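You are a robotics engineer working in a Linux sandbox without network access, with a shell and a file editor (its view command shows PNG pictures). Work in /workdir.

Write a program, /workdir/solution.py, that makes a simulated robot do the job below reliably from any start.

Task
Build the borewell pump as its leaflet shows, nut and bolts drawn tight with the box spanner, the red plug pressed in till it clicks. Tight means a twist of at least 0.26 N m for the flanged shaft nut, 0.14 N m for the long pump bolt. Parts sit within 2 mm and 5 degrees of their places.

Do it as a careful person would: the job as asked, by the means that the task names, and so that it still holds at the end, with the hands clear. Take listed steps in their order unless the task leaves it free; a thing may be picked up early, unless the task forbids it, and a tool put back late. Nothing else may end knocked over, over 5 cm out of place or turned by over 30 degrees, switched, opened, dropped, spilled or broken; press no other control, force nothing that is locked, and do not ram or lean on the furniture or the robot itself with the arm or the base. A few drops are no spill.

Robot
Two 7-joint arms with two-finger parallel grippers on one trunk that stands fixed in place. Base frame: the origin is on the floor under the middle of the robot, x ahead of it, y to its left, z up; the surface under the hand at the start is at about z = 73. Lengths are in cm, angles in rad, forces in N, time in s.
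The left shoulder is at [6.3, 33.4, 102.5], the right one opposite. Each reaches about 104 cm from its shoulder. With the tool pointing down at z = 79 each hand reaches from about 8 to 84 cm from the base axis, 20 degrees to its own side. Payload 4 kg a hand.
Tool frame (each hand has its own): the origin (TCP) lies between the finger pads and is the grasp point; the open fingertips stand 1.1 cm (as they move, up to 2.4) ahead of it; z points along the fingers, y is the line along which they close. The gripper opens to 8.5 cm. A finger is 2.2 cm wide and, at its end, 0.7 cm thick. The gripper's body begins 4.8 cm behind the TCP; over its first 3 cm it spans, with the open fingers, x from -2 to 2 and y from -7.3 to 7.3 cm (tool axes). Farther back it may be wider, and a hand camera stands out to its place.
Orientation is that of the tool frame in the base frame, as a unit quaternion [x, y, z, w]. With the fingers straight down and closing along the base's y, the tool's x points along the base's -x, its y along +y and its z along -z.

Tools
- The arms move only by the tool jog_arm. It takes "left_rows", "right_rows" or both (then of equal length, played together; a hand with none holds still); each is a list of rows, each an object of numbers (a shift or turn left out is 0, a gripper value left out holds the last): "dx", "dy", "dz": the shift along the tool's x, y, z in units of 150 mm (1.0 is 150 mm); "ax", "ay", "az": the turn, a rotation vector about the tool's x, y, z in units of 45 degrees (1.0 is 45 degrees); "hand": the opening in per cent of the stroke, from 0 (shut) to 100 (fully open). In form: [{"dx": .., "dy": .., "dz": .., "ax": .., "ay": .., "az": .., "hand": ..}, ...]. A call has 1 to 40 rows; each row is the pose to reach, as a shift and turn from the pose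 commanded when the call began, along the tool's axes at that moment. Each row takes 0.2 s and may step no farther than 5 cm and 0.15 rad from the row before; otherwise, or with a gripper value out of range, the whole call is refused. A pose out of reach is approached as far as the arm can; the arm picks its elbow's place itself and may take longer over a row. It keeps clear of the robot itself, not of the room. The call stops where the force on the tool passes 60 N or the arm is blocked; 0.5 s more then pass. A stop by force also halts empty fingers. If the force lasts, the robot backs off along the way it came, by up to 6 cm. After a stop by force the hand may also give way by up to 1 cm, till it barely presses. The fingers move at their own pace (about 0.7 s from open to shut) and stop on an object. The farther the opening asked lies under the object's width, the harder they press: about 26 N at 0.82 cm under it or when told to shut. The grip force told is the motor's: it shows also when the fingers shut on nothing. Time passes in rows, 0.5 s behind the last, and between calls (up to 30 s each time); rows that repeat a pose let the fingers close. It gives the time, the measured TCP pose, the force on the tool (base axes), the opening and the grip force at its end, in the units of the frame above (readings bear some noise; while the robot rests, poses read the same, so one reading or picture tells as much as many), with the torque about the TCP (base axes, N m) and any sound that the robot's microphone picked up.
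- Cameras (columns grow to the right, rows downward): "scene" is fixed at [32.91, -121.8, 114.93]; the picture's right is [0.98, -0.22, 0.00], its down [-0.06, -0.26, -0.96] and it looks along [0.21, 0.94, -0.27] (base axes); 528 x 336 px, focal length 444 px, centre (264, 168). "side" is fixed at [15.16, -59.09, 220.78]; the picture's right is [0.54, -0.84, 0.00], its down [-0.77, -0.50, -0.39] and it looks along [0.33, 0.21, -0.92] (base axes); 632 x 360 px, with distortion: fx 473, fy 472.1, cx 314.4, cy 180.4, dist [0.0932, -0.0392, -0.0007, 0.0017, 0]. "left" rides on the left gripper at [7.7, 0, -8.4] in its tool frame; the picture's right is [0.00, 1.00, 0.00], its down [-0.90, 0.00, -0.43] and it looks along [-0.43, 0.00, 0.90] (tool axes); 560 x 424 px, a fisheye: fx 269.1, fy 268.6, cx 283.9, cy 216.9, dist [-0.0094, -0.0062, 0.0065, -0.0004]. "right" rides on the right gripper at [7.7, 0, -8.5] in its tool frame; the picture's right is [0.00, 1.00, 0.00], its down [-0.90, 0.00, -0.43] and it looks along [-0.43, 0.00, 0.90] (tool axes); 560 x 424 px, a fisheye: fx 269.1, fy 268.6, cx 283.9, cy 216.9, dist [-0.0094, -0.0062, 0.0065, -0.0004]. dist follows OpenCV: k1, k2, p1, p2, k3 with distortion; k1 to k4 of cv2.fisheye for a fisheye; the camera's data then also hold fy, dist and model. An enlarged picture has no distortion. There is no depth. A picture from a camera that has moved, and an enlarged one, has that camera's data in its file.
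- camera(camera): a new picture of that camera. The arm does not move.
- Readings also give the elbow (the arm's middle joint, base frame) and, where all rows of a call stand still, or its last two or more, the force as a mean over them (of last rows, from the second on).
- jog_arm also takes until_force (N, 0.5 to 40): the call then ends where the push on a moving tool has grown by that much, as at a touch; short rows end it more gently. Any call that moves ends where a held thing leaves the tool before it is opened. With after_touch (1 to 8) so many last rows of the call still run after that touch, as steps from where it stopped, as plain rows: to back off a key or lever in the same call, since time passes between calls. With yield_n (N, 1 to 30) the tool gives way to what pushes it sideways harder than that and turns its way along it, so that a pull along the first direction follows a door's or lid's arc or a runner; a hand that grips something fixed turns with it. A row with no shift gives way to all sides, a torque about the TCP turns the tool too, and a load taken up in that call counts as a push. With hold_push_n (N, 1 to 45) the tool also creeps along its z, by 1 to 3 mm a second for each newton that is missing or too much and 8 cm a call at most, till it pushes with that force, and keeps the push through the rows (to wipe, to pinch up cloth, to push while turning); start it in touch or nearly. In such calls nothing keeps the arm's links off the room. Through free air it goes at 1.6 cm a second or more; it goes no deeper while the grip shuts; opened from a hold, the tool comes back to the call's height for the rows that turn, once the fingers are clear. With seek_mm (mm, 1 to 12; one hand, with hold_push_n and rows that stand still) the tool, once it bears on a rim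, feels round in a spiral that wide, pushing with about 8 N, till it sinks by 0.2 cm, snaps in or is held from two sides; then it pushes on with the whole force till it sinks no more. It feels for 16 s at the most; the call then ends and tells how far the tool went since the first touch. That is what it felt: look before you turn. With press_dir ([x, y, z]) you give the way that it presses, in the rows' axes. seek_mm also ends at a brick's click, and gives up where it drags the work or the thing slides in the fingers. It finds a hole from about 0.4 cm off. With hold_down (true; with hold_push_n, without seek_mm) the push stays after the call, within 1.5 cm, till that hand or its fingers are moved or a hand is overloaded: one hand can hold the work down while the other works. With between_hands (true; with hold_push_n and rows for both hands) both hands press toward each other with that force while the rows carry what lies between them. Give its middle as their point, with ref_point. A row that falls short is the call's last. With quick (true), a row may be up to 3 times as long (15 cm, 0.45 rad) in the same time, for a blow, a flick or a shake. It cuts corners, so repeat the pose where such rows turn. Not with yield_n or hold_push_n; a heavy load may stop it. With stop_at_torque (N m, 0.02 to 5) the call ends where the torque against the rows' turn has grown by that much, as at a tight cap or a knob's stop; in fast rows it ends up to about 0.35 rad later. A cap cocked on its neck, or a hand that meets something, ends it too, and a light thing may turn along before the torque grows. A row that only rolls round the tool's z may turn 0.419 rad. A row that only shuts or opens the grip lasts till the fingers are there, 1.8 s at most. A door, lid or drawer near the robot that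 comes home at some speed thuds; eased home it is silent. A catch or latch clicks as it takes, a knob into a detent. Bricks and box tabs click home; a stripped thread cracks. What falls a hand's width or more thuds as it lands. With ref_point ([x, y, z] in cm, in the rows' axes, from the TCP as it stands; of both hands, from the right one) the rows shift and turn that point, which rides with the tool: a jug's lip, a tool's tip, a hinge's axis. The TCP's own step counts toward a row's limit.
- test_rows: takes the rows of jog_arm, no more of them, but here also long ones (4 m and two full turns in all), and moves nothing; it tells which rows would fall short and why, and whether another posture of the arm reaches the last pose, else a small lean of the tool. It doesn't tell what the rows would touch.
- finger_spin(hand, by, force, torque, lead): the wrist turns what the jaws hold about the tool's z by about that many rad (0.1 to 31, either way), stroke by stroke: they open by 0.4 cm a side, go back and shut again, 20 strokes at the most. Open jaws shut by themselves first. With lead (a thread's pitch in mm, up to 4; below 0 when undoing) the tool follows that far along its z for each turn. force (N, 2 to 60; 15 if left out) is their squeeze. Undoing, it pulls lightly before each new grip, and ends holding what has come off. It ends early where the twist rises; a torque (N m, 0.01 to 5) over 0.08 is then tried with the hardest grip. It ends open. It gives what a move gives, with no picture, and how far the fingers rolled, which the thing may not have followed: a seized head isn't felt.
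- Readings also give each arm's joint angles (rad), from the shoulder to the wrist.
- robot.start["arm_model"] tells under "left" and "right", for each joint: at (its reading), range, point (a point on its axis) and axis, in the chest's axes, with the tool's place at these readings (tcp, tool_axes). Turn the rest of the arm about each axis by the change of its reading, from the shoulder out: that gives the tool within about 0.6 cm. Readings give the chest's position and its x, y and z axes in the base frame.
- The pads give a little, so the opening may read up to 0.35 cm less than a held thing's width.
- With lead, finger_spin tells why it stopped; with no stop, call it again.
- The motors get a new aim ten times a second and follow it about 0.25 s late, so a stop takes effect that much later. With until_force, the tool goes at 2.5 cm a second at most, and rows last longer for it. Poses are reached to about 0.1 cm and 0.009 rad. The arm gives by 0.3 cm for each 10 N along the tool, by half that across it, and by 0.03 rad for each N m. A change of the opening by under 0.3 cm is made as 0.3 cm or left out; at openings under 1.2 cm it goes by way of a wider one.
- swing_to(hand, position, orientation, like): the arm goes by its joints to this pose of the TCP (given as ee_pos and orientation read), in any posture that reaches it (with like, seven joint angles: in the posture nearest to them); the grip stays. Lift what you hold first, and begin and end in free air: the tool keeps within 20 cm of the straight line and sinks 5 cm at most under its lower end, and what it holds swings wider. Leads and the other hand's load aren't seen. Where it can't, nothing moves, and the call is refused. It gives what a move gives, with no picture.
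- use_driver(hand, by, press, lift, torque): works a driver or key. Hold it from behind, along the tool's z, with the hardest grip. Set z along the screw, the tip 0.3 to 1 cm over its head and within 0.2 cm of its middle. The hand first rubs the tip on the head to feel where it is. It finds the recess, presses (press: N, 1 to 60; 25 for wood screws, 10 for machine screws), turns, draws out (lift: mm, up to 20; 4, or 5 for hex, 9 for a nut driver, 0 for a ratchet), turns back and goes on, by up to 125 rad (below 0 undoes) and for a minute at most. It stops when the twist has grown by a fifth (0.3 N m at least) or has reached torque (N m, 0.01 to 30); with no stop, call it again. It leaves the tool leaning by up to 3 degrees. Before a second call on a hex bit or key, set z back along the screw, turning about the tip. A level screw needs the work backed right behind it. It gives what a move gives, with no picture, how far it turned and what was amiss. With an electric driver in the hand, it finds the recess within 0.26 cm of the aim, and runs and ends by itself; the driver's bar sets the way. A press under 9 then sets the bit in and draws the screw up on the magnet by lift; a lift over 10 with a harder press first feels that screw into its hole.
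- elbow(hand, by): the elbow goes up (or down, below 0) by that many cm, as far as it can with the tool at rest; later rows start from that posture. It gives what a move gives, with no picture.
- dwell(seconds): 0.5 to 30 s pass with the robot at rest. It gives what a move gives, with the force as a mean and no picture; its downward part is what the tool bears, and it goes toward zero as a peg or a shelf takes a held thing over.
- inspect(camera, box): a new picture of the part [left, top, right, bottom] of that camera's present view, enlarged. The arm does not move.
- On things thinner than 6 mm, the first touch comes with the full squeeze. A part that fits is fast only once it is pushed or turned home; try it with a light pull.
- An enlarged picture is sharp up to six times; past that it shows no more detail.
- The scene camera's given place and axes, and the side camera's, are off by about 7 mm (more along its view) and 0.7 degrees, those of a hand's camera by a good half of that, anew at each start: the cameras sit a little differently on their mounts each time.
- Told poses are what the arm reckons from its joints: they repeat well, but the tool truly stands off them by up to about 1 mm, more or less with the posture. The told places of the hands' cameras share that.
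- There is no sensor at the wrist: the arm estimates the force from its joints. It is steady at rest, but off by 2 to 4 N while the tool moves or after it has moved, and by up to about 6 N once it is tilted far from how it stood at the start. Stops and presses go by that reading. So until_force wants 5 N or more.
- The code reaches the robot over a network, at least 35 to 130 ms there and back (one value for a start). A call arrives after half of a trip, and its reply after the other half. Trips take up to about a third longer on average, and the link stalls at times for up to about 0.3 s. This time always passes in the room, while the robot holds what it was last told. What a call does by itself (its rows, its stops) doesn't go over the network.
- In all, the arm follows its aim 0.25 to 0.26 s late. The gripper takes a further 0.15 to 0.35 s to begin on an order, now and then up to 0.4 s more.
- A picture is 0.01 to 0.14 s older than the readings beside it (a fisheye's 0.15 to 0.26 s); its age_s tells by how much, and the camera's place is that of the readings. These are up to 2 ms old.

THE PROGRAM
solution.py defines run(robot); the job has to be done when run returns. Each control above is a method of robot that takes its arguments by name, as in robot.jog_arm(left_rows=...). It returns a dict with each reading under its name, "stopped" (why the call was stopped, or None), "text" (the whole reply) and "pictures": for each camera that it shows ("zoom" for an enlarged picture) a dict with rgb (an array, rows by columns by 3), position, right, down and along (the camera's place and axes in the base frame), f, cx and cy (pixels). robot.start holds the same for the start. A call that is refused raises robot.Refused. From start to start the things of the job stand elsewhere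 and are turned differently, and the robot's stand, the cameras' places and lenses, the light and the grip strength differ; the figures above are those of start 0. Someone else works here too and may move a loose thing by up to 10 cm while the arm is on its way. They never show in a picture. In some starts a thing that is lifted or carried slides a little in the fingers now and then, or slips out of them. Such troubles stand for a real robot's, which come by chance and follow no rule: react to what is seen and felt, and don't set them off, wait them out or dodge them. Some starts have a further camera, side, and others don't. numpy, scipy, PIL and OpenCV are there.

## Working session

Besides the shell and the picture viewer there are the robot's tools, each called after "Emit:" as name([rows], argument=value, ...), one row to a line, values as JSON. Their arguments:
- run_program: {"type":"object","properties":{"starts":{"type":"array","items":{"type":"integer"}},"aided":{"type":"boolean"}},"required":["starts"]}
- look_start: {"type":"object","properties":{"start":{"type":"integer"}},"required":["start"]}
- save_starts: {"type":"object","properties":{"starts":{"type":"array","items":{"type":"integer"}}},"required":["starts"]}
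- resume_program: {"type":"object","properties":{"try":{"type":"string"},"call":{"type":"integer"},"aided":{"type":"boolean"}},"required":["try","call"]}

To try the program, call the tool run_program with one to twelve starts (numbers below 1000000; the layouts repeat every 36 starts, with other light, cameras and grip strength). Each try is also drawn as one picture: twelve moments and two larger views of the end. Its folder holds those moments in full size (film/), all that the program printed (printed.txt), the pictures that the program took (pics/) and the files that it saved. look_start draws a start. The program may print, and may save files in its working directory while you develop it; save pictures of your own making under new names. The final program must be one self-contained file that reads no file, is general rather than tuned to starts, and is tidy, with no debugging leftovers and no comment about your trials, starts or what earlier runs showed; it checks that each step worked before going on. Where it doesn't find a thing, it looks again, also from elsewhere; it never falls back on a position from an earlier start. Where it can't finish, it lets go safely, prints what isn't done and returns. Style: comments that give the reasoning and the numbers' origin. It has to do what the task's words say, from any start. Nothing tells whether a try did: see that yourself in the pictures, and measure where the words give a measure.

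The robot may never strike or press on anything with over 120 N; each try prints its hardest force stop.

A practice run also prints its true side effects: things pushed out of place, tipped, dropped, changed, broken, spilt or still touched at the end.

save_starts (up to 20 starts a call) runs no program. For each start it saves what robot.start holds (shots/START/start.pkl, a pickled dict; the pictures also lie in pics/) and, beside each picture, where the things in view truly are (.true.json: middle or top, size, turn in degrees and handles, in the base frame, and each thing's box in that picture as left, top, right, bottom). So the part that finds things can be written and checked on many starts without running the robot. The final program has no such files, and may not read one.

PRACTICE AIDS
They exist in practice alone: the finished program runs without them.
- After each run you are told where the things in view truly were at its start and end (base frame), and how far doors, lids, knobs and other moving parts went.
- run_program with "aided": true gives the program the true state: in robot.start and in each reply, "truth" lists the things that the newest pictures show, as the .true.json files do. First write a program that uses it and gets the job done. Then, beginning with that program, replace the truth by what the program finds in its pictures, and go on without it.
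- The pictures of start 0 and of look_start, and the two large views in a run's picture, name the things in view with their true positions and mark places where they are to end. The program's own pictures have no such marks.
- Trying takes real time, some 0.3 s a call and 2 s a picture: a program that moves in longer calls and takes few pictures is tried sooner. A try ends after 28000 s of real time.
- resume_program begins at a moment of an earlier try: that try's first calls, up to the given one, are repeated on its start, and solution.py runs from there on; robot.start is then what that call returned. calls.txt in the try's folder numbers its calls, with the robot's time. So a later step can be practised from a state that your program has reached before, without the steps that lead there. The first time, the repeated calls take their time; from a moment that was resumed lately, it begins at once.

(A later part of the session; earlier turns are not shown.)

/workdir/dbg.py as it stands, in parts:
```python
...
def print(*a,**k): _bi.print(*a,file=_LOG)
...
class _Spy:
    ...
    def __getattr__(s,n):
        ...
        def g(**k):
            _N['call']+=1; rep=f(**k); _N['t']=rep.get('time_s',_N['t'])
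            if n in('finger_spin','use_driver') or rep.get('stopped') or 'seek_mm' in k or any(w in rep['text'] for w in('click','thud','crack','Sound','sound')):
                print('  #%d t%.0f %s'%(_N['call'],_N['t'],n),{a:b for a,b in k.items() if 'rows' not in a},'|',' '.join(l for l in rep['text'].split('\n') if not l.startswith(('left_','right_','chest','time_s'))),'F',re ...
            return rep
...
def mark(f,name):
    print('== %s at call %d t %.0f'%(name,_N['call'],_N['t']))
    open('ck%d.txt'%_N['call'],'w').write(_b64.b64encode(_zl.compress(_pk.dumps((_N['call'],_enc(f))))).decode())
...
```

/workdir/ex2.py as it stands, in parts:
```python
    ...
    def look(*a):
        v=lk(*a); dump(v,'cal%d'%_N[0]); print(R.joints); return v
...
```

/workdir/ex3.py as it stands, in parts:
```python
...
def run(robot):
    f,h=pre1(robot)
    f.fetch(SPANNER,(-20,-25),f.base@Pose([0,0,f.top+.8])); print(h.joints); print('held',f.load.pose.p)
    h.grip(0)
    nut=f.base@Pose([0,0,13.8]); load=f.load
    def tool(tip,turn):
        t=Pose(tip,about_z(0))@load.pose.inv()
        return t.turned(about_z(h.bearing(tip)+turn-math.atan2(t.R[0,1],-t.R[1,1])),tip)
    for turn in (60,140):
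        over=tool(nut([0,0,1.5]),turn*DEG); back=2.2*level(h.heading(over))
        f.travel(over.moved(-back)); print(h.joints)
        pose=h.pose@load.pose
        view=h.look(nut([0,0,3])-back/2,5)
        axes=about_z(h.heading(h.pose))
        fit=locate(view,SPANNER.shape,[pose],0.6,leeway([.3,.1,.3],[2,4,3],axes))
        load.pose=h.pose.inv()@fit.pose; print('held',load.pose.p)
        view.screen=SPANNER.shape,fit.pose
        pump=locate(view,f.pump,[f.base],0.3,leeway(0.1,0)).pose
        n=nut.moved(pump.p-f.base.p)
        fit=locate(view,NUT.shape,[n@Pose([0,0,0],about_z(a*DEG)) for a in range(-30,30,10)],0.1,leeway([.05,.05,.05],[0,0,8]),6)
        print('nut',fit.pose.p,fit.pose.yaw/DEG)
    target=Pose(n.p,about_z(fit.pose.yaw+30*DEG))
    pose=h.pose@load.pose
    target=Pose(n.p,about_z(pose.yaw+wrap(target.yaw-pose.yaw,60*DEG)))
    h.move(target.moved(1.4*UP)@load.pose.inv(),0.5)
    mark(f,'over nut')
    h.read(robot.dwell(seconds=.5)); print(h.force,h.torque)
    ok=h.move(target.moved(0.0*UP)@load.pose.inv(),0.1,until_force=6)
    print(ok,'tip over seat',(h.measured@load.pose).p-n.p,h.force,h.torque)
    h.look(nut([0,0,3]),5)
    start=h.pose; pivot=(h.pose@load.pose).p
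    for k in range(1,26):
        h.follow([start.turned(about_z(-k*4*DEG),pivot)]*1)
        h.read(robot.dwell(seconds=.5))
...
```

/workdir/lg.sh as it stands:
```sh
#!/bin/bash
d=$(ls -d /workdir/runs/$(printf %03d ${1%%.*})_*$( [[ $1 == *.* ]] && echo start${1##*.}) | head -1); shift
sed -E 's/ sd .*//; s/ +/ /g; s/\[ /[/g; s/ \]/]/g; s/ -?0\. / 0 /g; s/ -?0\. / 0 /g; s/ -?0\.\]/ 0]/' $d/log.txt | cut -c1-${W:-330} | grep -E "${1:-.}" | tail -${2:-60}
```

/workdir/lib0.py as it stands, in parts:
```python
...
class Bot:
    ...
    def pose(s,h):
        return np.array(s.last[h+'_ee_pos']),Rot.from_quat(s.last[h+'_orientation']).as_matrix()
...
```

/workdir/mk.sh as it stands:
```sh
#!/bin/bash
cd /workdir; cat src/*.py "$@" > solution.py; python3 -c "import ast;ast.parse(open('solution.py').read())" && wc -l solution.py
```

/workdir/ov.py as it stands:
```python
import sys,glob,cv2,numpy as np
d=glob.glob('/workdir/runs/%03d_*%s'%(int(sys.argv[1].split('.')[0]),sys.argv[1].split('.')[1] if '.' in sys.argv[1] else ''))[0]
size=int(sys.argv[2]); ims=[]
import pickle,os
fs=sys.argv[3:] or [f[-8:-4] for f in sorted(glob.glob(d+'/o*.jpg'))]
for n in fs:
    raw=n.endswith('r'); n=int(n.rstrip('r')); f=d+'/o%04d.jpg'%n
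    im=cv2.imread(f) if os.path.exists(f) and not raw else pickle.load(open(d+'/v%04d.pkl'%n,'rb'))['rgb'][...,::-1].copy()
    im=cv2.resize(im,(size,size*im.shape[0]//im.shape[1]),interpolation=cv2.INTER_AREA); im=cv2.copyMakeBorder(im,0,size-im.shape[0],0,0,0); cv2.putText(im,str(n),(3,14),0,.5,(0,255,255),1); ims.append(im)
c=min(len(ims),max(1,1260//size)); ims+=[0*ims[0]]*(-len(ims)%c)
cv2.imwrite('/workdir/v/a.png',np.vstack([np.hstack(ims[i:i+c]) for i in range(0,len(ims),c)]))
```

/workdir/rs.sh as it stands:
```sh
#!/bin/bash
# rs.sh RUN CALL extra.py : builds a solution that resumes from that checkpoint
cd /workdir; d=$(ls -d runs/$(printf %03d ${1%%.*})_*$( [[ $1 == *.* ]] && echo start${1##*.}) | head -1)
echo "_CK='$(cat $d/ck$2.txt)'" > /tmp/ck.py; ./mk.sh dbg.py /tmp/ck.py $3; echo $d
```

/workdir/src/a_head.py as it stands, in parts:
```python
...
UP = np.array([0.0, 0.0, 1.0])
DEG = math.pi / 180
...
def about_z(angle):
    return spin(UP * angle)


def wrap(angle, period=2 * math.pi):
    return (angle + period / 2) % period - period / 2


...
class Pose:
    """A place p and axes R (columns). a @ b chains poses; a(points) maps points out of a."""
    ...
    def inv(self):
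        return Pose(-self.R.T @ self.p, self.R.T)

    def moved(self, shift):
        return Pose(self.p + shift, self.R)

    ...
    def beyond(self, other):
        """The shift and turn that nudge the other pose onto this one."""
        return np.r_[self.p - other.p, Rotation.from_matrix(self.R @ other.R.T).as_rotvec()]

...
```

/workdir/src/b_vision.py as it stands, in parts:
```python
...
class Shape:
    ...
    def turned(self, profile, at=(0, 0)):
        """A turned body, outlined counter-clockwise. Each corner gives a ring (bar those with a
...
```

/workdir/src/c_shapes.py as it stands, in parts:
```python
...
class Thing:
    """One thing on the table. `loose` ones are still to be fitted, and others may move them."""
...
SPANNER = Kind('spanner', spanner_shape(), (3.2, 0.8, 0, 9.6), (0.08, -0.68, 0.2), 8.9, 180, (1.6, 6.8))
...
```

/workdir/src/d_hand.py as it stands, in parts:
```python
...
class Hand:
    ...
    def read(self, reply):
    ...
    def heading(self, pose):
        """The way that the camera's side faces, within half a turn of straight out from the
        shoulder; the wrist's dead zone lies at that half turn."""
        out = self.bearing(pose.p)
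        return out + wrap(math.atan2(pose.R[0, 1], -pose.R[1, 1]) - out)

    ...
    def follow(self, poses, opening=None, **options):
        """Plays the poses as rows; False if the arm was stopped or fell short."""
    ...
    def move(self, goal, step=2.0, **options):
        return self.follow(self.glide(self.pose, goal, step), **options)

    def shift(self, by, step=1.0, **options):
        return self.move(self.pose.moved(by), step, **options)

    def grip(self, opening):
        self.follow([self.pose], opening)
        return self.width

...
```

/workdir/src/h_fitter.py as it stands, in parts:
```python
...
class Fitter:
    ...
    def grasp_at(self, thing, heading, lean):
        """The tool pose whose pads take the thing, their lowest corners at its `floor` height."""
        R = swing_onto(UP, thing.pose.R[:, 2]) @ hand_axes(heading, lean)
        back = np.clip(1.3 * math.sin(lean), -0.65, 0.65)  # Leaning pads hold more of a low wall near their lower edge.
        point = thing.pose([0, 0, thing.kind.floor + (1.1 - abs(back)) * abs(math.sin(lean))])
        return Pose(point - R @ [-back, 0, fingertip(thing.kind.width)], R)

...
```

```bash
cd /workdir && ./lg.sh 23; python3 ov.py 23 420
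```

```text
resumed, off by [22.375 -2.335 -3.822 0.023 0.024 -1.206]
 #250 examine SPANNER 0.67 d [0.01 0.08 -0.11 0 0 0.05]
[0.091 1.073 -0.853 1.251 1.255 0.958 1.932]
held [3.522 0 8.824]
[0.073 0.794 -0.555 1.087 0.654 1.709 0.632]
 #257 run SPANNER 0.70 d [0.01 0.16 0.03 -0.3 0.35 0.97]
held [3.527 -0.033 8.637]
 #257 run pump 0.52 d [0.09 0.05 0.05 0 0 0]
 #257 run NUT 0.55 d [-0.04 0.03 -0.03 0 0 -1.36]
nut [57.501 -24.912 86.846] -1.402323252115822
[-0.286 0.581 -0.934 1.648 0.963 1.096 1.632]
 #260 run SPANNER 0.69 d [-0.05 -0.03 0.04 0.06 0.14 -0.28]
held [3.519 -0.027 8.664]
 #260 run pump 0.45 d [0.07 0.03 0.04 0 0 0]
 #260 run NUT 0.57 d [-0.09 -0.01 -0.06 0 0 -0.38]
nut [57.425 -24.97 86.807] -0.43098601652060536
== over nut at call 261 t 754
[-2.1 -2.2 -2.9] [0.27 -0.41 0.35]
True tip over seat [0.032 -0.029 0.233] [-1.1 -3.2 0.8] [0.21 -0.13 0.33]
4 meas -4.1 [-2.4 -1.6 0.6] [-0.03 -0.42 0.15]
8 meas -7.9 [-2.7 -2.3 0.3] [-0.04 -0.27 0.22]
12 meas -12.1 [-1.4 -2.1 0.1] [-0.09 -0.29 0.03]
16 meas -15.6 [-3.4 -0.7 1.3] [-0.1 -0.18 0.2]
20 meas -20.0 [-3.6 -1.3 0] [-0.02 -0.46 0.25]
24 meas -23.9 [-4. -0.6 1.4] [-0.13 -0.3 0.41]
28 meas -27.8 [-4.6 -0.5 1.4] [0.05 -0.24 0.21]
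32 meas -31.7 [-2.8 -1.6 1.4] [0.17 -0.38 0.37]
36 meas -35.8 [-3.6 0.1 -0.9] [0.05 -0.31 0.39]
40 meas -39.7 [-4.8 -0.3 -0.8] [0.15 -0.59 0.6]
44 meas -43.7 [-3.8 1.7 0.3] [0.07 -0.38 0.63]
48 meas -47.6 [-3. 1.9 0.9] [0.01 -0.33 0.66]
52 meas -51.5 [-4. 1.9 1.6] [0.01 -0.41 0.7]
56 meas -55.4 [-3.4 -0.3 0.6] [0.07 -0.56 0.6]
60 meas -59.2 [-5.7 -1.2 0.8] [0.4 -0.63 0.74]
64 meas -63.4 [-5.1 0.8 0.8] [0.11 -0.65 0.8]
68 meas -67.7 [-2.2 0.2 0.8] [0.17 -0.68 0.87]
72 meas -71.5 [-3.5 0.6 0.7] [0.19 -0.93 1.05]
76 meas -75.6 [-2.7 0.6 1.2] [0.15 -0.64 0.81]
80 meas -79.6 [-2.9 -2. -0.4] [0.24 -0.65 0.86]
84 meas -83.2 [-4.1 -2.4 -1.3] [0.15 -0.54 0.95]
88 meas -87.5 [-4.4 0.2 -1.5] [0.1 -0.76 1.13]
92 meas -91.3 [-4. -1.4 -2.6] [0.03 -0.59 1.07]
96 meas -95.3 [-5.2 -1.2 -2.] [0.15 -0.75 0.98]
100 meas -101.2 [-1. -0.6 -2.5] [0.06 -0.41 1.25]
```

View /workdir/v/a.png

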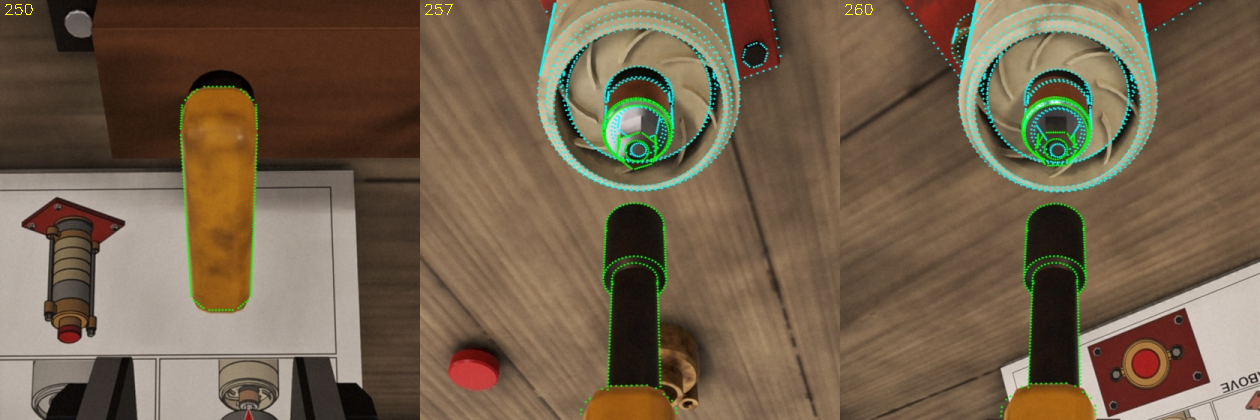

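```bash
cd /workdir && python3 - <<'E'
s=open('ex3.py').read()
s=s.replace("for turn in (60,140):","for turn in (140,):")
i=s.index("    mark(f,'over nut')")
s=s[:i]+'''    def twist(total,step,**k):
        start=h.pose; pivot=(h.pose@load.pose).p
        ok=h.follow([start.turned(about_z(-a*DEG),pivot) for a in np.arange(step,total+step/2,step)],**k)
        print('twist',total,step,k,ok,'meas %.1f'%(h.measured.beyond(start)[5]/DEG),h.force,h.torque,h.joints)
    over=h.pose
    for lim in (0.05,0.15,0.3):
        twist(120,3,stop_at_torque=lim); h.move(over); print(h.torque)
    for k in range(6): twist(20,4)
    h.move(over); print(h.torque)
    ok=h.move(target.moved(0.0*UP)@load.pose.inv(),0.1,until_force=6)
    print(ok,'tip over seat',(h.measured@load.pose).p-n.p,h.force,h.torque)
    h.pose=h.measured
    twist(80,2,stop_at_torque=0.4)
    for k in range(3): h.read(robot.dwell(seconds=3)); print(h.torque)
    twist(-6,-2)
    twist(30,2,stop_at_torque=0.4)
    for k in range(14): twist(10,2)
'''
open('ex3.py','w').write(s)
E
./rs.sh 19 243 ex3.py
```

```text
1238 solution.py
runs/019_start7
```

Emit:
resume_program(try="019_start7", call=243)

```text
start 7: the program ran to its end; ended at 844 s after 49 calls; force stops 0; side effects: bw spanner is still touched; picture: runs/024_start7/film.png
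truly, at the start (base frame, cm): fibre thrust washer middle [63.7, -3.8, 74.7], turned -90.0 degrees; black stage impeller middle [64.7, 12.1, 74.0], turned 105.0 degrees; cream diffuser bowl middle [60.8, -40.7, 74.2], turned -102.0 degrees; black stage impeller middle [66.9, -17.1, 74.0], turned 158.0 degrees; cream diffuser bowl middle [70.9, -27.1, 74.2], turned 176.0 degrees; black stage impeller middle [51.8, -38.5, 74.0], turned 42.0 degrees; cream diffuser bowl middle [69.4, -40.6, 74.2], turned -176.0 degrees; black stage impeller middle [41.2, -29.0, 74.0], turned -38.0 degrees; cream diffuser bowl middle [51.0, -62.2, 74.2], turned 0.0 degrees; bronze shaft sleeve middle [46.5, -4.6, 73.6], turned 11.0 degrees; grey valve body middle [73.4, -61.7, 74.9], turned -15.0 degrees; blue valve poppet middle [41.8, 3.2, 74.3], turned 63.0 degrees; brass discharge head middle [49.5, -49.7, 75.1], turned -76.0 degrees; flanged shaft nut middle [63.6, -8.4, 74.7], turned -95.0 degrees; long pump bolt middle [71.8, 4.5, 81.7], turned -90.0 degrees; long pump bolt middle [72.2, 0.4, 81.7], turned -90.0 degrees
truly, at the end (base frame, cm): black stage impeller middle [57.5, -25.0, 84.6], turned 147.0 degrees; cream diffuser bowl middle [57.6, -25.0, 80.8], turned -87.0 degrees; cream diffuser bowl middle [57.6, -24.9, 84.8], turned -179.0 degrees; cream diffuser bowl middle [57.5, -25.0, 82.8], turned -162.0 degrees; cream diffuser bowl middle [57.6, -25.0, 78.8], turned 41.0 degrees; bronze shaft sleeve middle [57.5, -25.0, 86.2], turned -17.0 degrees; grey valve body middle [73.4, -61.7, 74.9], turned -15.0 degrees; blue valve poppet middle [41.8, 3.2, 74.3], turned 63.0 degrees; brass discharge head middle [49.5, -49.7, 75.1], turned -76.0 degrees; flanged shaft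 nut middle [57.5, -25.0, 87.3], turned 29.0 degrees; long pump bolt middle [71.8, 4.5, 81.7], turned -90.0 degrees; long pump bolt middle [72.2, 0.4, 81.7], turned -90.0 degrees; red dust plug middle [36.7, -45.8, 73.9], turned 15.0 degrees; yellow box spanner middle [57.6, -24.8, 92.6], turned 87.0 degrees; borewell pump leaflet middle [88.0, -21.9, 86.3], turned -89.0 degrees
```

```bash
cd /workdir && W=400 ./lg.sh 24
```

```text
resumed, off by [22.375 -2.335 -3.822 0.023 0.024 -1.206]
 #250 examine SPANNER 0.66 d [0. 0.08 -0.11 0 0 0.02]
[0.091 1.07 -0.843 1.251 1.244 0.948 1.943]
held [3.522 0 8.824]
[-0.281 0.574 -0.927 1.66 0.972 1.084 1.627]
 #257 run SPANNER 0.68 d [-0.03 0.08 0.11 0.05 -0.67 -1.]
held [3.613 0.028 8.581]
 #257 run pump 0.45 d [0.08 0.01 0.02 0 0 0]
 #257 run NUT 0.59 d [-0.09 -0.01 -0.06 0 0 -0.72]
nut [57.433 -24.992 86.786] -0.7645153199126046
 #259 t749 jog_arm {'stop_at_torque': 0.05} | right joints allow a turn about the tool's z of: [5.934, -1.92] stopped in row 10 (right hand): the torque grew by the amount asked; the commanded pose is now the measured one F [-1.3, -1.9, -3.3] T [0.18, -0.35, 0.33] w 1.6
twist 120 3 {'stop_at_torque': 0.05} False meas -24.9 [-1.3 -1.9 -3.3] [0.18 -0.35 0.33] [-0.075 0.613 -0.784 1.527 0.895 1.297 1.257]
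[-0.13 -0.49 0.11]
twist 120 3 {'stop_at_torque': 0.15} True meas -119.9 [-3.1 -2.6 -1.1] [0.3 -0.45 0.04] [0.096 0.942 -0.415 0.737 0.405 1.932 0.171]
[-0.07 -0.54 0.12]
twist 120 3 {'stop_at_torque': 0.3} True meas -119.6 [-2.3 -1.7 -2.9] [0.08 -0.3 0.08] [0.096 0.942 -0.421 0.738 0.41 1.932 0.173]
[0.01 -0.05 0.03]
twist 20 4 {} True meas -19.7 [-1.5 -1.7 -3.] [-0.03 -0.46 0.18] [-0.094 0.588 -0.784 1.567 0.89 1.237 1.337]
twist 20 4 {} True meas -19.7 [-3.3 -0.7 -2.3] [0.05 -0.68 0.36] [0.019 0.656 -0.681 1.403 0.817 1.407 1.093]
twist 20 4 {} True meas -20.0 [-0.1 1. -2.1] [-0.12 0.01 0.19] [0.082 0.742 -0.611 1.218 0.745 1.58 0.86]
twist 20 4 {} True meas -19.7 [-2.3 -1.8 -3.1] [0.02 -0.44 0.23] [0.117 0.817 -0.531 1.037 0.642 1.719 0.651]
twist 20 4 {} True meas -19.9 [-2.8 -0.8 -2.4] [-0.02 -0.45 0.36] [0.122 0.887 -0.463 0.866 0.525 1.843 0.422]
twist 20 4 {} True meas -19.6 [-2.7 -2. -2.3] [0.24 -0.42 0.18] [0.099 0.941 -0.408 0.737 0.401 1.93 0.176]
[-0.28 -0.34 -0.23]
 #272 t794 jog_arm {'until_force': 6} | right joints allow a turn about the tool's z of: [6.283, -1.571] stopped in row 7 (right hand): the force on the tool changed by as much as was asked; the commanded pose now lies on the row's line, as far along as the tool got F [-2.3, -1.3, -3.8] T [0.1, -0.77, 0.01] w 1.6
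False tip over seat [0.017 0.017 1.278] [-2.3 -1.3 -3.8] [0.1 -0.77 0.01]
twist 80 2 {'stop_at_torque': 0.4} True meas -79.9 [-3.7 -3. -4.] [0.17 -0.36 0.24] [0.131 0.817 -0.499 1.03 0.623 1.716 0.663]
[0.18 -0.37 0.26]
[0.17 -0.37 0.26]
[0.16 -0.35 0.25]
twist -6 -2 {} True meas 6.0 [-0.9 -1.2 -1.3] [0.06 -0.25 0.26] [0.113 0.796 -0.546 1.086 0.67 1.679 0.716]
twist 30 2 {'stop_at_torque': 0.4} True meas -29.9 [-2.7 -1.6 -0.7] [0.1 -0.35 0.02] [0.12 0.908 -0.443 0.822 0.497 1.871 0.389]
twist 10 2 {} True meas -9.9 [-2.3 -1.8 0.3] [0.28 -0.39 0.12] [0.112 0.934 -0.415 0.757 0.436 1.916 0.262]
twist 10 2 {} True meas -10.1 [-1.8 -1.7 -1.8] [0.18 -0.2 0.09] [0.093 0.955 -0.393 0.709 0.368 1.948 0.126]
twist 10 2 {} True meas -9.8 [-1.9 0.5 -0.9] [-0.1 -0.24 0.22] [0.07 0.965 -0.375 0.681 0.302 1.963 -0.01]
twist 10 2 {} True meas -10.0 [-2.7 0.7 -0.2] [-0.18 -0.23 0.23] [0.037 0.967 -0.361 0.674 0.227 1.958 -0.157]
twist 10 2 {} True meas -9.9 [-4. -1.4 -0.9] [0.06 -0.49 0] [0.003 0.953 -0.347 0.7 0.155 1.93 -0.302]
twist 10 2 {} True meas -9.9 [-1.2 -1.1 -0.3] [0.14 -0.12 0.08] [-0.031 0.932 -0.332 0.74 0.084 1.887 -0.445]
twist 10 2 {} True meas -10.2 [-0.6 -2.6 -0.6] [0.19 0.04 0] [-0.086 0.908 -0.354 0.799 0.035 1.827 -0.597]
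twist 10 2 {} True meas -10.2 [-1.4 -1.3 -1.8] [0.06 -0.08 0.01] [-0.12 0.867 -0.335 0.876 -0.031 1.749 -0.73]
twist 10 2 {} True meas -10.3 [-0.2 -0.6 -1.] [-0.02 0.03 0.04] [-0.15 0.827 -0.312 0.955 -0.096 1.672 -0.855]
twist 10 2 {} True meas -10.1 [-3.1 -1.9 -0.3] [0.09 -0.53 -0.12] [-0.176 0.78 -0.288 1.044 -0.155 1.581 -0.972]
twist 10 2 {} True meas -10.0 [-0.7 -0.3 -0.5] [-0.09 -0.07 0.03] [-0.194 0.728 -0.26 1.14 -0.211 1.484 -1.087]
twist 10 2 {} True meas -10.1 [0.5 -1.1 -0.2] [0.31 -0.3 0.04] [-0.211 0.672 -0.234 1.241 -0.272 1.379 -1.192]
twist 10 2 {} True meas -10.0 [-2.4 -0.1 -1.2] [0.04 -0.45 -0.06] [-0.213 0.621 -0.201 1.328 -0.321 1.288 -1.309]
twist 10 2 {} True meas -9.9 [-0.7 0.1 -1.5] [0.04 -0.24 0.08] [-0.208 0.567 -0.168 1.422 -0.368 1.187 -1.422]
```

```bash
cd /workdir && python3 - <<'E'
s=open('ex3.py').read()
a=s.index("    for lim in"); b=s.index("    ok=h.move(target.moved(0.0")
s=s[:a]+s[b:]
s=s.replace("target.moved(0.0*UP)@load.pose.inv(),0.1,until_force=6","target.moved(0.3*UP)@load.pose.inv(),0.1,until_force=10")
s=s.replace("for k in range(14): twist(10,2)","for k in range(16): twist(10,2)")
open('ex3.py','w').write(s)
E
./rs.sh 19 243 ex3.py
```

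```text
1234 solution.py
runs/019_start7
```

Emit:
resume_program(try="019_start7", call=243)

```text
start 7: the program ran to its end; ended at 802 s after 38 calls; force stops 0; side effects: bw spanner is still touched; picture: runs/025_start7/film.png
truly, at the start (base frame, cm): fibre thrust washer middle [63.7, -3.8, 74.7], turned -90.0 degrees; black stage impeller middle [64.7, 12.1, 74.0], turned 105.0 degrees; cream diffuser bowl middle [60.8, -40.7, 74.2], turned -102.0 degrees; black stage impeller middle [66.9, -17.1, 74.0], turned 158.0 degrees; cream diffuser bowl middle [70.9, -27.1, 74.2], turned 176.0 degrees; black stage impeller middle [51.8, -38.5, 74.0], turned 42.0 degrees; cream diffuser bowl middle [69.4, -40.6, 74.2], turned -176.0 degrees; black stage impeller middle [41.2, -29.0, 74.0], turned -38.0 degrees; cream diffuser bowl middle [51.0, -62.2, 74.2], turned 0.0 degrees; bronze shaft sleeve middle [46.5, -4.6, 73.6], turned 11.0 degrees; grey valve body middle [73.4, -61.7, 74.9], turned -15.0 degrees; blue valve poppet middle [41.8, 3.2, 74.3], turned 63.0 degrees; brass discharge head middle [49.5, -49.7, 75.1], turned -76.0 degrees; flanged shaft nut middle [63.6, -8.4, 74.7], turned -95.0 degrees; long pump bolt middle [71.8, 4.5, 81.7], turned -90.0 degrees; long pump bolt middle [72.2, 0.4, 81.7], turned -90.0 degrees
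truly, at the end (base frame, cm): black stage impeller middle [57.5, -25.0, 84.6], turned 147.0 degrees; cream diffuser bowl middle [57.6, -25.0, 80.8], turned -87.0 degrees; cream diffuser bowl middle [57.6, -24.9, 84.8], turned -179.0 degrees; cream diffuser bowl middle [57.5, -25.0, 82.8], turned -162.0 degrees; cream diffuser bowl middle [57.6, -25.0, 78.8], turned 41.0 degrees; bronze shaft sleeve middle [57.5, -25.0, 86.2], turned -17.0 degrees; grey valve body middle [73.4, -61.7, 74.9], turned -15.0 degrees; blue valve poppet middle [41.8, 3.2, 74.3], turned 63.0 degrees; brass discharge head middle [49.5, -49.7, 75.1], turned -76.0 degrees; flanged shaft nut middle [57.5, -25.0, 87.3], turned 29.0 degrees; long pump bolt middle [71.8, 4.5, 81.7], turned -90.0 degrees; long pump bolt middle [72.2, 0.4, 81.7], turned -90.0 degrees; red dust plug middle [36.7, -45.8, 73.9], turned 15.0 degrees; yellow box spanner middle [57.5, -24.9, 92.5], turned 65.0 degrees; borewell pump leaflet middle [88.0, -21.9, 86.3], turned -89.0 degrees
```

```bash
cd /workdir && W=400 ./lg.sh 25 | sed -E 's/right joints allow[^]]*\]//; s/\[[^]]*\]$//' | tail -32
```

```text
held 

 #257 run SPANNER 0.69 d 
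held 
 #257 run pump 0.44 d 
 #257 run NUT 0.62 d 
nut [57.435 -24.988 86.798] -0.7075999634583194
 #259 t749 jog_arm {'until_force': 10} |  stopped in row 11 (right hand): the force on the tool changed by as much as was asked; the commanded pose now lies on the row's line, as far along as the tool got F [-1.7, -1.1, -3.6] T [0.06, -0.48, 0.07] w 1.6
False tip over seat [0.064 -0.006 0.925] [-1.7 -1.1 -3.6] 
twist 80 2 {'stop_at_torque': 0.4} True meas -79.7 [-2.6 -2.4 -1.9] [0.17 -0.39 0.2] 



twist -6 -2 {} True meas 5.8 [-1.1 -1.3 -3.6] [-0.09 -0.22 0.24] 
twist 30 2 {'stop_at_torque': 0.4} True meas -30.1 [-1.8 -2.1 -1.5] [0.13 -0.3 0.04] 
twist 10 2 {} True meas -9.9 [-2.2 -1.9 -2.3] [0.25 -0.32 0.06] 
twist 10 2 {} True meas -9.9 [-3.1 -2.5 -1.6] [0.17 -0.49 0.13] 
twist 10 2 {} True meas -9.9 [-2.8 -1.1 -3.6] [-0.06 -0.18 0.1] 
twist 10 2 {} True meas -9.8 [-4.1 -0.8 -2.2] [0.02 -0.14 0.09] 
twist 10 2 {} True meas -9.7 [-3.1 -1.6 -3.1] [0.21 -0.25 0.21] 
twist 10 2 {} True meas -10.0 [-1.7 -0.2 -0.6] [-0.12 -0.12 0.17] 
twist 10 2 {} True meas -9.9 [-0.8 -1.1 -1.6] [0.1 -0.05 0.04] 
twist 10 2 {} True meas -10.0 [-2.1 0.2 -1.5] [-0.04 -0.34 -0.03] 
twist 10 2 {} True meas -9.9 [-1.7 -1.5 0] [0.32 -0.16 0.13] 
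twist 10 2 {} True meas -10.2 [-2.1 1. 1.3] [-0.21 -0.28 -0.09] 
twist 10 2 {} True meas -10.1 [-3.1 -0.3 -1.1] [0.23 -0.32 -0.09] 
twist 10 2 {} True meas -10.2 [-2.5 -1. 0.1] [0.11 -0.3 0.01] 
twist 10 2 {} True meas -9.9 [-3.7 -1.9 -1.6] [0.11 -0.51 -0.08] 
twist 10 2 {} True meas -9.9 [-1.2 -1.7 -1.8] [0.12 -0.16 -0.06] 
twist 10 2 {} True meas -10.1 [-1.5 -0.6 -1.4] [0.16 0.07 0.11] 
twist 10 2 {} True meas -9.7 [-1.6 -1.3 -3.4] [0.22 -0.42 -0.02] 
```

```bash
cd /workdir && python3 - <<'E'
s=open('ex3.py').read()
a=s.index("    target=Pose(n.p,about_z(fit.pose.yaw+30*DEG))")
s=s[:a]+'''    n=fit.pose; pose=h.pose@load.pose
    target=Pose(n.p,about_z(pose.yaw+wrap(n.yaw+30*DEG-pose.yaw,60*DEG)))
    def twist(total,step,**k):
        start=h.pose; pivot=(h.pose@load.pose).p
        ok=h.follow([start.turned(about_z(-a*DEG),pivot) for a in np.arange(step,total+step/2,step)],**k)
        print('twist',total,k,ok,'meas %.1f'%(h.measured.beyond(start)[5]/DEG),'Tz',h.torque[2])
    for dx,dy,dw in ((0,0,0),(.2,0,0),(0,.2,0),(-.2,0,5),(0,-.25,-8),(0,0,12),(0,0,0)):
        t=Pose(target.p+[dx,dy,0],about_z(target.yaw+dw*DEG))
        h.move(t.moved(1.5*UP)@load.pose.inv(),0.5)
        ok=h.move(t.moved(0.35*UP)@load.pose.inv(),0.1,until_force=8)
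        print((dx,dy,dw),ok,'tip',(h.measured@load.pose).p-n.p,h.force)
        if not ok:
            h.follow([h.pose]*3,hold_push_n=8,seek_mm=4,press_dir=(h.pose.R.T@-UP).tolist()); h.pose=h.measured
            print('   seek tip',(h.measured@load.pose).p-n.p,h.force,'yaw',((h.measured@load.pose).yaw-target.yaw)/DEG)
        if (dx,dy,dw)!=(0,0,0) or not hasattr(f,'once'): h.shift(1.3*UP,.3); f.once=1
    h.pose=h.measured
    twist(80,2,stop_at_torque=0.4)
    twist(-6,-2)
    twist(30,2,stop_at_torque=0.4)
    for k in range(16): twist(10,2)
'''
open('ex3.py','w').write(s)
d=open('dbg.py').read()
d=d.replace("if not l.startswith(('left_','right_','chest','time_s'))","if not l.startswith(('left_','right_','chest','time_s','right joints','left joints'))")
open('dbg.py','w').write(d)
E
./rs.sh 19 243 ex3.py
```

```text
1237 solution.py
runs/019_start7
```

Emit:
resume_program(try="019_start7", call=243)

```text
start 7: the program ran to its end; ended at 846 s after 55 calls; force stops 0; side effects: bw spanner is still touched; picture: runs/026_start7/film.png
truly, at the start (base frame, cm): fibre thrust washer middle [63.7, -3.8, 74.7], turned -90.0 degrees; black stage impeller middle [64.7, 12.1, 74.0], turned 105.0 degrees; cream diffuser bowl middle [60.8, -40.7, 74.2], turned -102.0 degrees; black stage impeller middle [66.9, -17.1, 74.0], turned 158.0 degrees; cream diffuser bowl middle [70.9, -27.1, 74.2], turned 176.0 degrees; black stage impeller middle [51.8, -38.5, 74.0], turned 42.0 degrees; cream diffuser bowl middle [69.4, -40.6, 74.2], turned -176.0 degrees; black stage impeller middle [41.2, -29.0, 74.0], turned -38.0 degrees; cream diffuser bowl middle [51.0, -62.2, 74.2], turned 0.0 degrees; bronze shaft sleeve middle [46.5, -4.6, 73.6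], turned 11.0 degrees; grey valve body middle [73.4, -61.7, 74.9], turned -15.0 degrees; blue valve poppet middle [41.8, 3.2, 74.3], turned 63.0 degrees; brass discharge head middle [49.5, -49.7, 75.1], turned -76.0 degrees; flanged shaft nut middle [63.6, -8.4, 74.7], turned -95.0 degrees; long pump bolt middle [71.8, 4.5, 81.7], turned -90.0 degrees; long pump bolt middle [72.2, 0.4, 81.7], turned -90.0 degrees
truly, at the end (base frame, cm): black stage impeller middle [57.5, -25.0, 84.6], turned 147.0 degrees; cream diffuser bowl middle [57.6, -25.0, 80.8], turned -87.0 degrees; cream diffuser bowl middle [57.6, -24.9, 84.8], turned -179.0 degrees; cream diffuser bowl middle [57.5, -25.0, 82.8], turned -162.0 degrees; cream diffuser bowl middle [57.6, -25.0, 78.8], turned 41.0 degrees; bronze shaft sleeve middle [57.5, -25.0, 86.2], turned -17.0 degrees; grey valve body middle [73.4, -61.7, 74.9], turned -15.0 degrees; blue valve poppet middle [41.8, 3.2, 74.3], turned 63.0 degrees; brass discharge head middle [49.5, -49.7, 75.1], turned -76.0 degrees; flanged shaft nut middle [57.5, -25.0, 87.3], turned 29.0 degrees; long pump bolt middle [71.8, 4.5, 81.7], turned -90.0 degrees; long pump bolt middle [72.2, 0.4, 81.7], turned -90.0 degrees; red dust plug middle [36.7, -45.8, 73.9], turned 15.0 degrees; yellow box spanner middle [57.4, -25.4, 92.3], turned 75.0 degrees; borewell pump leaflet middle [88.0, -21.9, 86.3], turned -89.0 degrees
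```

```bash
cd /workdir && W=420 ./lg.sh 26 | sed -E 's/; the commanded pose now[^F]*//' | tail -52
```

```text
resumed, off by [22.375 -2.335 -3.822 0.023 0.024 -1.206]
 #250 examine SPANNER 0.66 d [0. 0.08 -0.11 0 0 0.02]
[0.091 1.07 -0.845 1.251 1.248 0.948 1.937]
held [3.522 0 8.824]
[-0.281 0.578 -0.929 1.655 0.972 1.091 1.625]
 #257 run SPANNER 0.70 d [-0.04 0.04 0.13 -0.24 -0.09 0.62]
held [3.578 -0.04 8.563]
 #257 run pump 0.44 d [0.07 0.03 0.01 0 0 0]
 #257 run NUT 0.60 d [-0.09 -0.01 -0.06 0 0 -0.87]
nut [57.431 -24.972 86.782] -0.9214384142322953
(0, 0, 0) True tip [0.059 -0.063 0.355] [0.8 -0.2 -2.6]
 #262 t754 jog_arm {'until_force': 8} | stopped in row 9 (right hand): the force on the tool changed by as much as was askedF [-1.1, -0.3, 1.1] T [-0.04, -0.43, 0.0] w 1.6
(0.2, 0, 0) False tip [0.269 -0.073 1.095] [-1.1 -0.3 1.1]
 #263 t759 jog_arm {'hold_push_n': 8, 'seek_mm': 4, 'press_dir': [0.4234507102109384, -0.002681852498112605, 0.9059151746653932]} | the right tool went since the first touch: [-0.1, -0.2, -0.86] stopped in row 3 (right hand): it sank and bears again, or is held from two sides; the commanded pose is now the measured one F [-1.0, -1.9, -3.1] T [-0.02, -0.49, 0.11] w 1.6
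 seek tip [0.36 -0.175 0.23] [-1. -1.9 -3.1] yaw 0.10010517450273744
 #266 t764 jog_arm {'until_force': 8} | stopped in row 11 (right hand): the force on the tool changed by as much as was askedF [-1.2, -0.3, -1.7] T [-0.05, -0.52, 0.23] w 1.6
(0, 0.2, 0) False tip [0.044 0.145 1.035] [-1.2 -0.3 -1.7]
 #267 t776 jog_arm {'hold_push_n': 8, 'seek_mm': 4, 'press_dir': [0.4229653779226754, -0.0045602736164169905, 0.9061343680620838]} | the right tool went since the first touch: [-0.42, -0.37, -1.07] stopped in row 3 (right hand): it sank and bears again, or is held from two sides; the commanded pose is now the measured one F [-1.0, -0.5, -2.4] T [0.02, -0.56, 0.09] w 1.6
 seek tip [-0.359 -0.24 -0.075] [-1. -0.5 -2.4] yaw -0.0434711942887891
(-0.2, 0, 5) True tip [-0.127 -0.015 0.364] [-2.2 -0.1 -3.4]
(0, -0.25, -8) True tip [0.149 -0.303 0.734] [-0.3 -1.3 3.7]
(0, 0, 12) True tip [0.112 -0.015 0.726] [1.1 -0.5 2.1]
(0, 0, 0) True tip [0.048 0.054 0.363] [-0.7 0.7 -3.6]
twist 80 {'stop_at_torque': 0.4} True meas -80.4 Tz -0.03
twist -6 {} True meas 5.7 Tz 0.0
 #282 t817 jog_arm {'stop_at_torque': 0.4} | stopped in row 11 (right hand): the torque grew by the amount asked; the commanded pose is now the measured one F [-3.2, -1.1, -1.6] T [0.3, -0.59, 0.29] w 1.6
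twist 30 {'stop_at_torque': 0.4} False meas -20.0 Tz 0.29
twist 10 {} True meas -10.2 Tz 0.17
twist 10 {} True meas -9.8 Tz 0.04
twist 10 {} True meas -10.0 Tz 0.07
twist 10 {} True meas -10.0 Tz 0.16
twist 10 {} True meas -9.9 Tz 0.18
twist 10 {} True meas -10.1 Tz 0.08
twist 10 {} True meas -9.8 Tz 0.1
twist 10 {} True meas -10.0 Tz 0.05
twist 10 {} True meas -9.7 Tz -0.08
twist 10 {} True meas -10.2 Tz -0.07
twist 10 {} True meas -9.9 Tz -0.16
twist 10 {} True meas -10.3 Tz -0.1
twist 10 {} True meas -10.0 Tz -0.08
twist 10 {} True meas -10.0 Tz -0.03
twist 10 {} True meas -10.2 Tz 0.08
twist 10 {} True meas -10.0 Tz 0.19
```

```bash
cd /workdir && python3 - <<'E'
s=open('ex3.py').read()
a=s.index("    for dx,dy,dw in")
s=s[:a]+'''    h.move(target.moved(1.5*UP)@load.pose.inv(),0.5)
    v=h.look(n.p+2*UP,4); print('landed',(h.pose@load.pose).p-target.p)
    h.move(target.moved(1.3*UP)@load.pose.inv(),0.5)
    v=h.look(n.p+2*UP,4); print('landed',(h.pose@load.pose).p-target.p)
    ok=h.move(target.moved(0.3*UP)@load.pose.inv(),0.1,until_force=8)
    print(ok,'tip',(h.measured@load.pose).p-n.p,h.force)
    if not ok: return
    h.grip(2.8)
    sp=Thing(SPANNER,target.moved(0.23*UP)); hd=h.heading(h.pose)
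    h.move(f.grasp_at(sp,hd,0),1); h.look(n.p+3*UP,6); print(h.grip(0),h.joints)
    load.pose=h.pose.inv()@sp.pose; h.look(n.p+3*UP,6)
    mark(f,'vertical'); print(h.torque)
    twist(80,2,stop_at_torque=0.3)
    twist(-10,-2)
    twist(40,2,stop_at_torque=0.3)
    for k in range(18): twist(10,2)
'''
open('ex3.py','w').write(s)
E
./rs.sh 19 243 ex3.py
```

```text
1239 solution.py
runs/019_start7
```

Emit:
resume_program(try="019_start7", call=243)

```text
start 7: the program ran to its end; ended at 794 s after 49 calls; force stops 0; side effects: bw spanner is still touched; picture: runs/027_start7/film.png
truly, at the start (base frame, cm): fibre thrust washer middle [63.7, -3.8, 74.7], turned -90.0 degrees; black stage impeller middle [64.7, 12.1, 74.0], turned 105.0 degrees; cream diffuser bowl middle [60.8, -40.7, 74.2], turned -102.0 degrees; black stage impeller middle [66.9, -17.1, 74.0], turned 158.0 degrees; cream diffuser bowl middle [70.9, -27.1, 74.2], turned 176.0 degrees; black stage impeller middle [51.8, -38.5, 74.0], turned 42.0 degrees; cream diffuser bowl middle [69.4, -40.6, 74.2], turned -176.0 degrees; black stage impeller middle [41.2, -29.0, 74.0], turned -38.0 degrees; cream diffuser bowl middle [51.0, -62.2, 74.2], turned 0.0 degrees; bronze shaft sleeve middle [46.5, -4.6, 73.6], turned 11.0 degrees; grey valve body middle [73.4, -61.7, 74.9], turned -15.0 degrees; blue valve poppet middle [41.8, 3.2, 74.3], turned 63.0 degrees; brass discharge head middle [49.5, -49.7, 75.1], turned -76.0 degrees; flanged shaft nut middle [63.6, -8.4, 74.7], turned -95.0 degrees; long pump bolt middle [71.8, 4.5, 81.7], turned -90.0 degrees; long pump bolt middle [72.2, 0.4, 81.7], turned -90.0 degrees
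truly, at the end (base frame, cm): black stage impeller middle [57.5, -25.0, 84.6], turned 124.0 degrees; cream diffuser bowl middle [57.6, -25.0, 80.8], turned -87.0 degrees; cream diffuser bowl middle [57.6, -24.9, 84.8], turned -179.0 degrees; cream diffuser bowl middle [57.5, -25.0, 82.8], turned -162.0 degrees; cream diffuser bowl middle [57.6, -25.0, 78.8], turned 41.0 degrees; bronze shaft sleeve middle [57.5, -25.0, 86.2], turned -47.0 degrees; grey valve body middle [73.4, -61.7, 74.9], turned -15.0 degrees; blue valve poppet middle [41.8, 3.2, 74.3], turned 63.0 degrees; brass discharge head middle [49.5, -49.7, 75.1], turned -76.0 degrees; flanged shaft nut middle [57.5, -25.0, 87.3], turned -102.0 degrees; long pump bolt middle [71.8, 4.5, 81.7], turned -90.0 degrees; long pump bolt middle [72.2, 0.4, 81.7], turned -90.0 degrees; red dust plug middle [36.7, -45.8, 73.9], turned 15.0 degrees; yellow box spanner middle [57.5, -25.0, 91.7], turned -171.0 degrees; borewell pump leaflet middle [88.0, -21.9, 86.3], turned -89.0 degrees
```

```bash
cd /workdir && W=420 ./lg.sh 27 | sed -E 's/; the commanded pose now[^F]*//' | tail -42
```

```text
resumed, off by [22.375 -2.335 -3.822 0.023 0.024 -1.206]
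 #250 examine SPANNER 0.66 d [0. 0.08 -0.12 0 0 0.04]
[0.084 1.073 -0.855 1.251 1.253 0.951 1.943]
held [3.522 0 8.824]
[-0.272 0.571 -0.916 1.656 0.965 1.084 1.635]
 #257 run SPANNER 0.68 d [-0.02 0.09 0.17 -0.18 -0.51 -0.22]
held [3.595 0.012 8.613]
 #257 run pump 0.45 d [0.08 0.03 0.03 0 0 0]
 #257 run NUT 0.60 d [-0.09 -0.01 -0.06 0 0 -1.04]
nut [57.441 -24.968 86.795] -1.0878388667536536
landed [0.032 -0.045 1.5]
landed [0.024 0.055 1.3]
True tip [0.05 0.008 0.346] [0.3 0 -4.2]
1.6 [-0.354 0.785 -1.025 1.323 0.661 1.393 1.962]
== vertical at call 271 t 759
[-0.11 -0.29 0.08]
 #272 t761 jog_arm {'stop_at_torque': 0.3} | stopped in row 4 (right hand): the torque grew by the amount asked; the commanded pose is now the measured one F [-2.8, -1.7, -1.3] T [0.22, -0.4, 0.12] w 1.6
twist 80 {'stop_at_torque': 0.3} False meas -6.1 Tz 0.12
twist -10 {} True meas 9.7 Tz 0.04
 #274 t764 jog_arm {'stop_at_torque': 0.3} | stopped in row 6 (right hand): the torque grew by the amount asked; the commanded pose is now the measured one F [0.1, -1.1, -1.4] T [0.1, -0.22, 0.02] w 1.6
twist 40 {'stop_at_torque': 0.3} False meas -8.9 Tz 0.02
twist 10 {} True meas -9.4 Tz 0.4
twist 10 {} True meas -9.0 Tz 0.57
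twist 10 {} True meas -9.9 Tz 0.24
twist 10 {} True meas -8.8 Tz 0.58
twist 10 {} True meas -8.8 Tz 0.68
twist 10 {} True meas -8.5 Tz 0.82
twist 10 {} True meas -8.6 Tz 0.88
twist 10 {} True meas -8.2 Tz 0.96
twist 10 {} True meas -7.9 Tz 1.13
twist 10 {} True meas -8.0 Tz 1.24
twist 10 {} False meas -7.6 Tz 1.29
twist 10 {} True meas -9.5 Tz 1.66
twist 10 {} True meas -9.5 Tz 1.63
twist 10 {} True meas -9.3 Tz 1.73
twist 10 {} True meas -8.9 Tz 1.78
twist 10 {} True meas -8.7 Tz 2.22
twist 10 {} True meas -8.4 Tz 2.19
twist 10 {} True meas -8.2 Tz 2.43
```

```bash
cd /workdir && python3 - <<'E'
s=open('ex3.py').read()
a=s.index("    h.grip(2.8)")
s=s[:a]+'''    def tr():
        r=robot.camera(camera='right')
        T=r['truth']; T=T['things'] if isinstance(T,dict) else T
        print('   ',[(t['name'].split()[-1],t['centre'][2],t['yaw']) for t in T if abs(t['centre'][0]-57.5)<.5 and abs(t['centre'][1]+25)<.5 and 'bowl' not in t['name']])
        return T
    print(tr())
    for k in range(12): twist(8,2); tr()
    twist(-24,-2); tr(); h.shift(2*UP,.3); tr()
'''
open('ex3.py','w').write(s)
E
./rs.sh 19 243 ex3.py
```

```text
1238 solution.py
runs/019_start7
```

Emit:
resume_program(try="019_start7", call=243, aided=true)

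```text
start 7: the program ran to its end; ended at 778 s after 50 calls; force stops 0; side effects: bw spanner is still touched; picture: runs/028_start7/film.png
truly, at the start (base frame, cm): fibre thrust washer middle [63.7, -3.8, 74.7], turned -90.0 degrees; black stage impeller middle [64.7, 12.1, 74.0], turned 105.0 degrees; cream diffuser bowl middle [60.8, -40.7, 74.2], turned -102.0 degrees; black stage impeller middle [66.9, -17.1, 74.0], turned 158.0 degrees; cream diffuser bowl middle [70.9, -27.1, 74.2], turned 176.0 degrees; black stage impeller middle [51.8, -38.5, 74.0], turned 42.0 degrees; cream diffuser bowl middle [69.4, -40.6, 74.2], turned -176.0 degrees; black stage impeller middle [41.2, -29.0, 74.0], turned -38.0 degrees; cream diffuser bowl middle [51.0, -62.2, 74.2], turned 0.0 degrees; bronze shaft sleeve middle [46.5, -4.6, 73.6], turned 11.0 degrees; grey valve body middle [73.4, -61.7, 74.9], turned -15.0 degrees; blue valve poppet middle [41.8, 3.2, 74.3], turned 63.0 degrees; brass discharge head middle [49.5, -49.7, 75.1], turned -76.0 degrees; flanged shaft nut middle [63.6, -8.4, 74.7], turned -95.0 degrees; long pump bolt middle [71.8, 4.5, 81.7], turned -90.0 degrees; long pump bolt middle [72.2, 0.4, 81.7], turned -90.0 degrees
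truly, at the end (base frame, cm): black stage impeller middle [57.5, -25.0, 84.6], turned 133.0 degrees; cream diffuser bowl middle [57.6, -25.0, 80.8], turned -87.0 degrees; cream diffuser bowl middle [57.6, -24.9, 84.8], turned -179.0 degrees; cream diffuser bowl middle [57.5, -25.0, 82.8], turned -162.0 degrees; cream diffuser bowl middle [57.6, -25.0, 78.8], turned 41.0 degrees; bronze shaft sleeve middle [57.5, -25.0, 86.2], turned -35.0 degrees; grey valve body middle [73.4, -61.7, 74.9], turned -15.0 degrees; blue valve poppet middle [41.8, 3.2, 74.3], turned 63.0 degrees; brass discharge head middle [49.5, -49.7, 75.1], turned -76.0 degrees; flanged shaft nut middle [57.5, -25.0, 87.3], turned -42.0 degrees; long pump bolt middle [71.8, 4.5, 81.7], turned -90.0 degrees; long pump bolt middle [72.2, 0.4, 81.7], turned -90.0 degrees; red dust plug middle [36.7, -45.8, 73.9], turned 15.0 degrees; yellow box spanner middle [57.5, -25.0, 93.9], turned -103.0 degrees; borewell pump leaflet middle [88.0, -21.9, 86.3], turned -89.0 degrees
```

```bash
cd /workdir && W=300 ./lg.sh 28 | sed -E 's/; the commanded pose now[^F]*//' | tail -34
```

```text
 #257 run NUT 0.62 d [-0.09 -0.01 -0.06 0 0 -1.15]
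nut [57.437 -24.979 86.796] -1.19602321138667
landed [0.078 -0.068 1.507]
landed [-0.051 0.059 1.277]
True tip [0.019 -0.05 0.34] [0.1 -0.5 -2.7]
 [('impeller', 84.6, 147.0), ('sleeve', 86.2, -17.0), ('nut', 87.3, 29.0), ('spanner', 91.9, -31.0)]
[{'name': 'black stage impeller', 'centre': [57.5, -25.0, 84.6], 'size': [4.5, 4.5, 2.0], 'yaw': 147.0, 'tilt': 0, 'foot_top_z': [83.6, 85.6]}, {'name': 'cream diffuser bowl', 'centre': [57.6, -25.0, 80.8], 'size': [5.8, 5.8, 2.4], 'yaw': -87.0, 'tilt': 0, 'foot_top_z': [79.6, 82.1]}, {'name': 'crea
twist 8 {} True meas -8.0 Tz 0.44
 [('impeller', 84.6, 147.0), ('sleeve', 86.2, -17.0), ('nut', 87.3, 29.0), ('spanner', 91.9, -39.0)]
twist 8 {} True meas -7.9 Tz 0.52
 [('impeller', 84.6, 146.0), ('sleeve', 86.2, -19.0), ('nut', 87.3, 22.0), ('spanner', 91.9, -47.0)]
twist 8 {} True meas -7.8 Tz 0.27
 [('impeller', 84.6, 145.0), ('sleeve', 86.2, -20.0), ('nut', 87.3, 14.0), ('spanner', 91.9, -54.0)]
twist 8 {} True meas -7.9 Tz 0.54
 [('impeller', 84.6, 144.0), ('sleeve', 86.2, -21.0), ('nut', 87.3, 6.0), ('spanner', 91.9, -62.0)]
twist 8 {} True meas -7.8 Tz 0.82
 [('impeller', 84.6, 143.0), ('sleeve', 86.2, -23.0), ('nut', 87.3, -1.0), ('spanner', 91.9, -69.0)]
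twist 8 {} True meas -7.9 Tz 0.59
 [('impeller', 84.6, 142.0), ('sleeve', 86.2, -24.0), ('nut', 87.3, -8.0), ('spanner', 91.9, -76.0)]
twist 8 {} True meas -7.9 Tz 1.06
 [('impeller', 84.6, 141.0), ('sleeve', 86.2, -26.0), ('nut', 87.3, -15.0), ('spanner', 91.9, -83.0)]
twist 8 {} True meas -8.0 Tz 0.86
 [('impeller', 84.6, 139.0), ('sleeve', 86.2, -27.0), ('nut', 87.3, -22.0), ('spanner', 91.9, -90.0)]
twist 8 {} True meas -8.0 Tz 1.06
 [('impeller', 84.6, 138.0), ('sleeve', 86.2, -29.0), ('nut', 87.3, -27.0), ('spanner', 91.9, -95.0)]
twist 8 {} True meas -8.2 Tz 1.29
 [('impeller', 84.6, 137.0), ('sleeve', 86.2, -30.0), ('nut', 87.3, -31.0), ('spanner', 91.9, -100.0)]
twist 8 {} True meas -8.2 Tz 1.25
 [('impeller', 84.6, 136.0), ('sleeve', 86.2, -32.0), ('nut', 87.3, -36.0), ('spanner', 91.9, -105.0)]
twist 8 {} True meas -8.5 Tz 0.78
 [('impeller', 84.6, 134.0), ('sleeve', 86.2, -34.0), ('nut', 87.3, -41.0), ('spanner', 91.9, -110.0)]
twist -24 {} True meas 22.0 Tz 0.16
 [('impeller', 84.6, 133.0), ('sleeve', 86.2, -35.0), ('nut', 87.3, -42.0), ('spanner', 91.8, -105.0)]
 [('impeller', 84.6, 133.0), ('sleeve', 86.2, -35.0), ('nut', 87.3, -42.0), ('spanner', 93.9, -103.0)]
```

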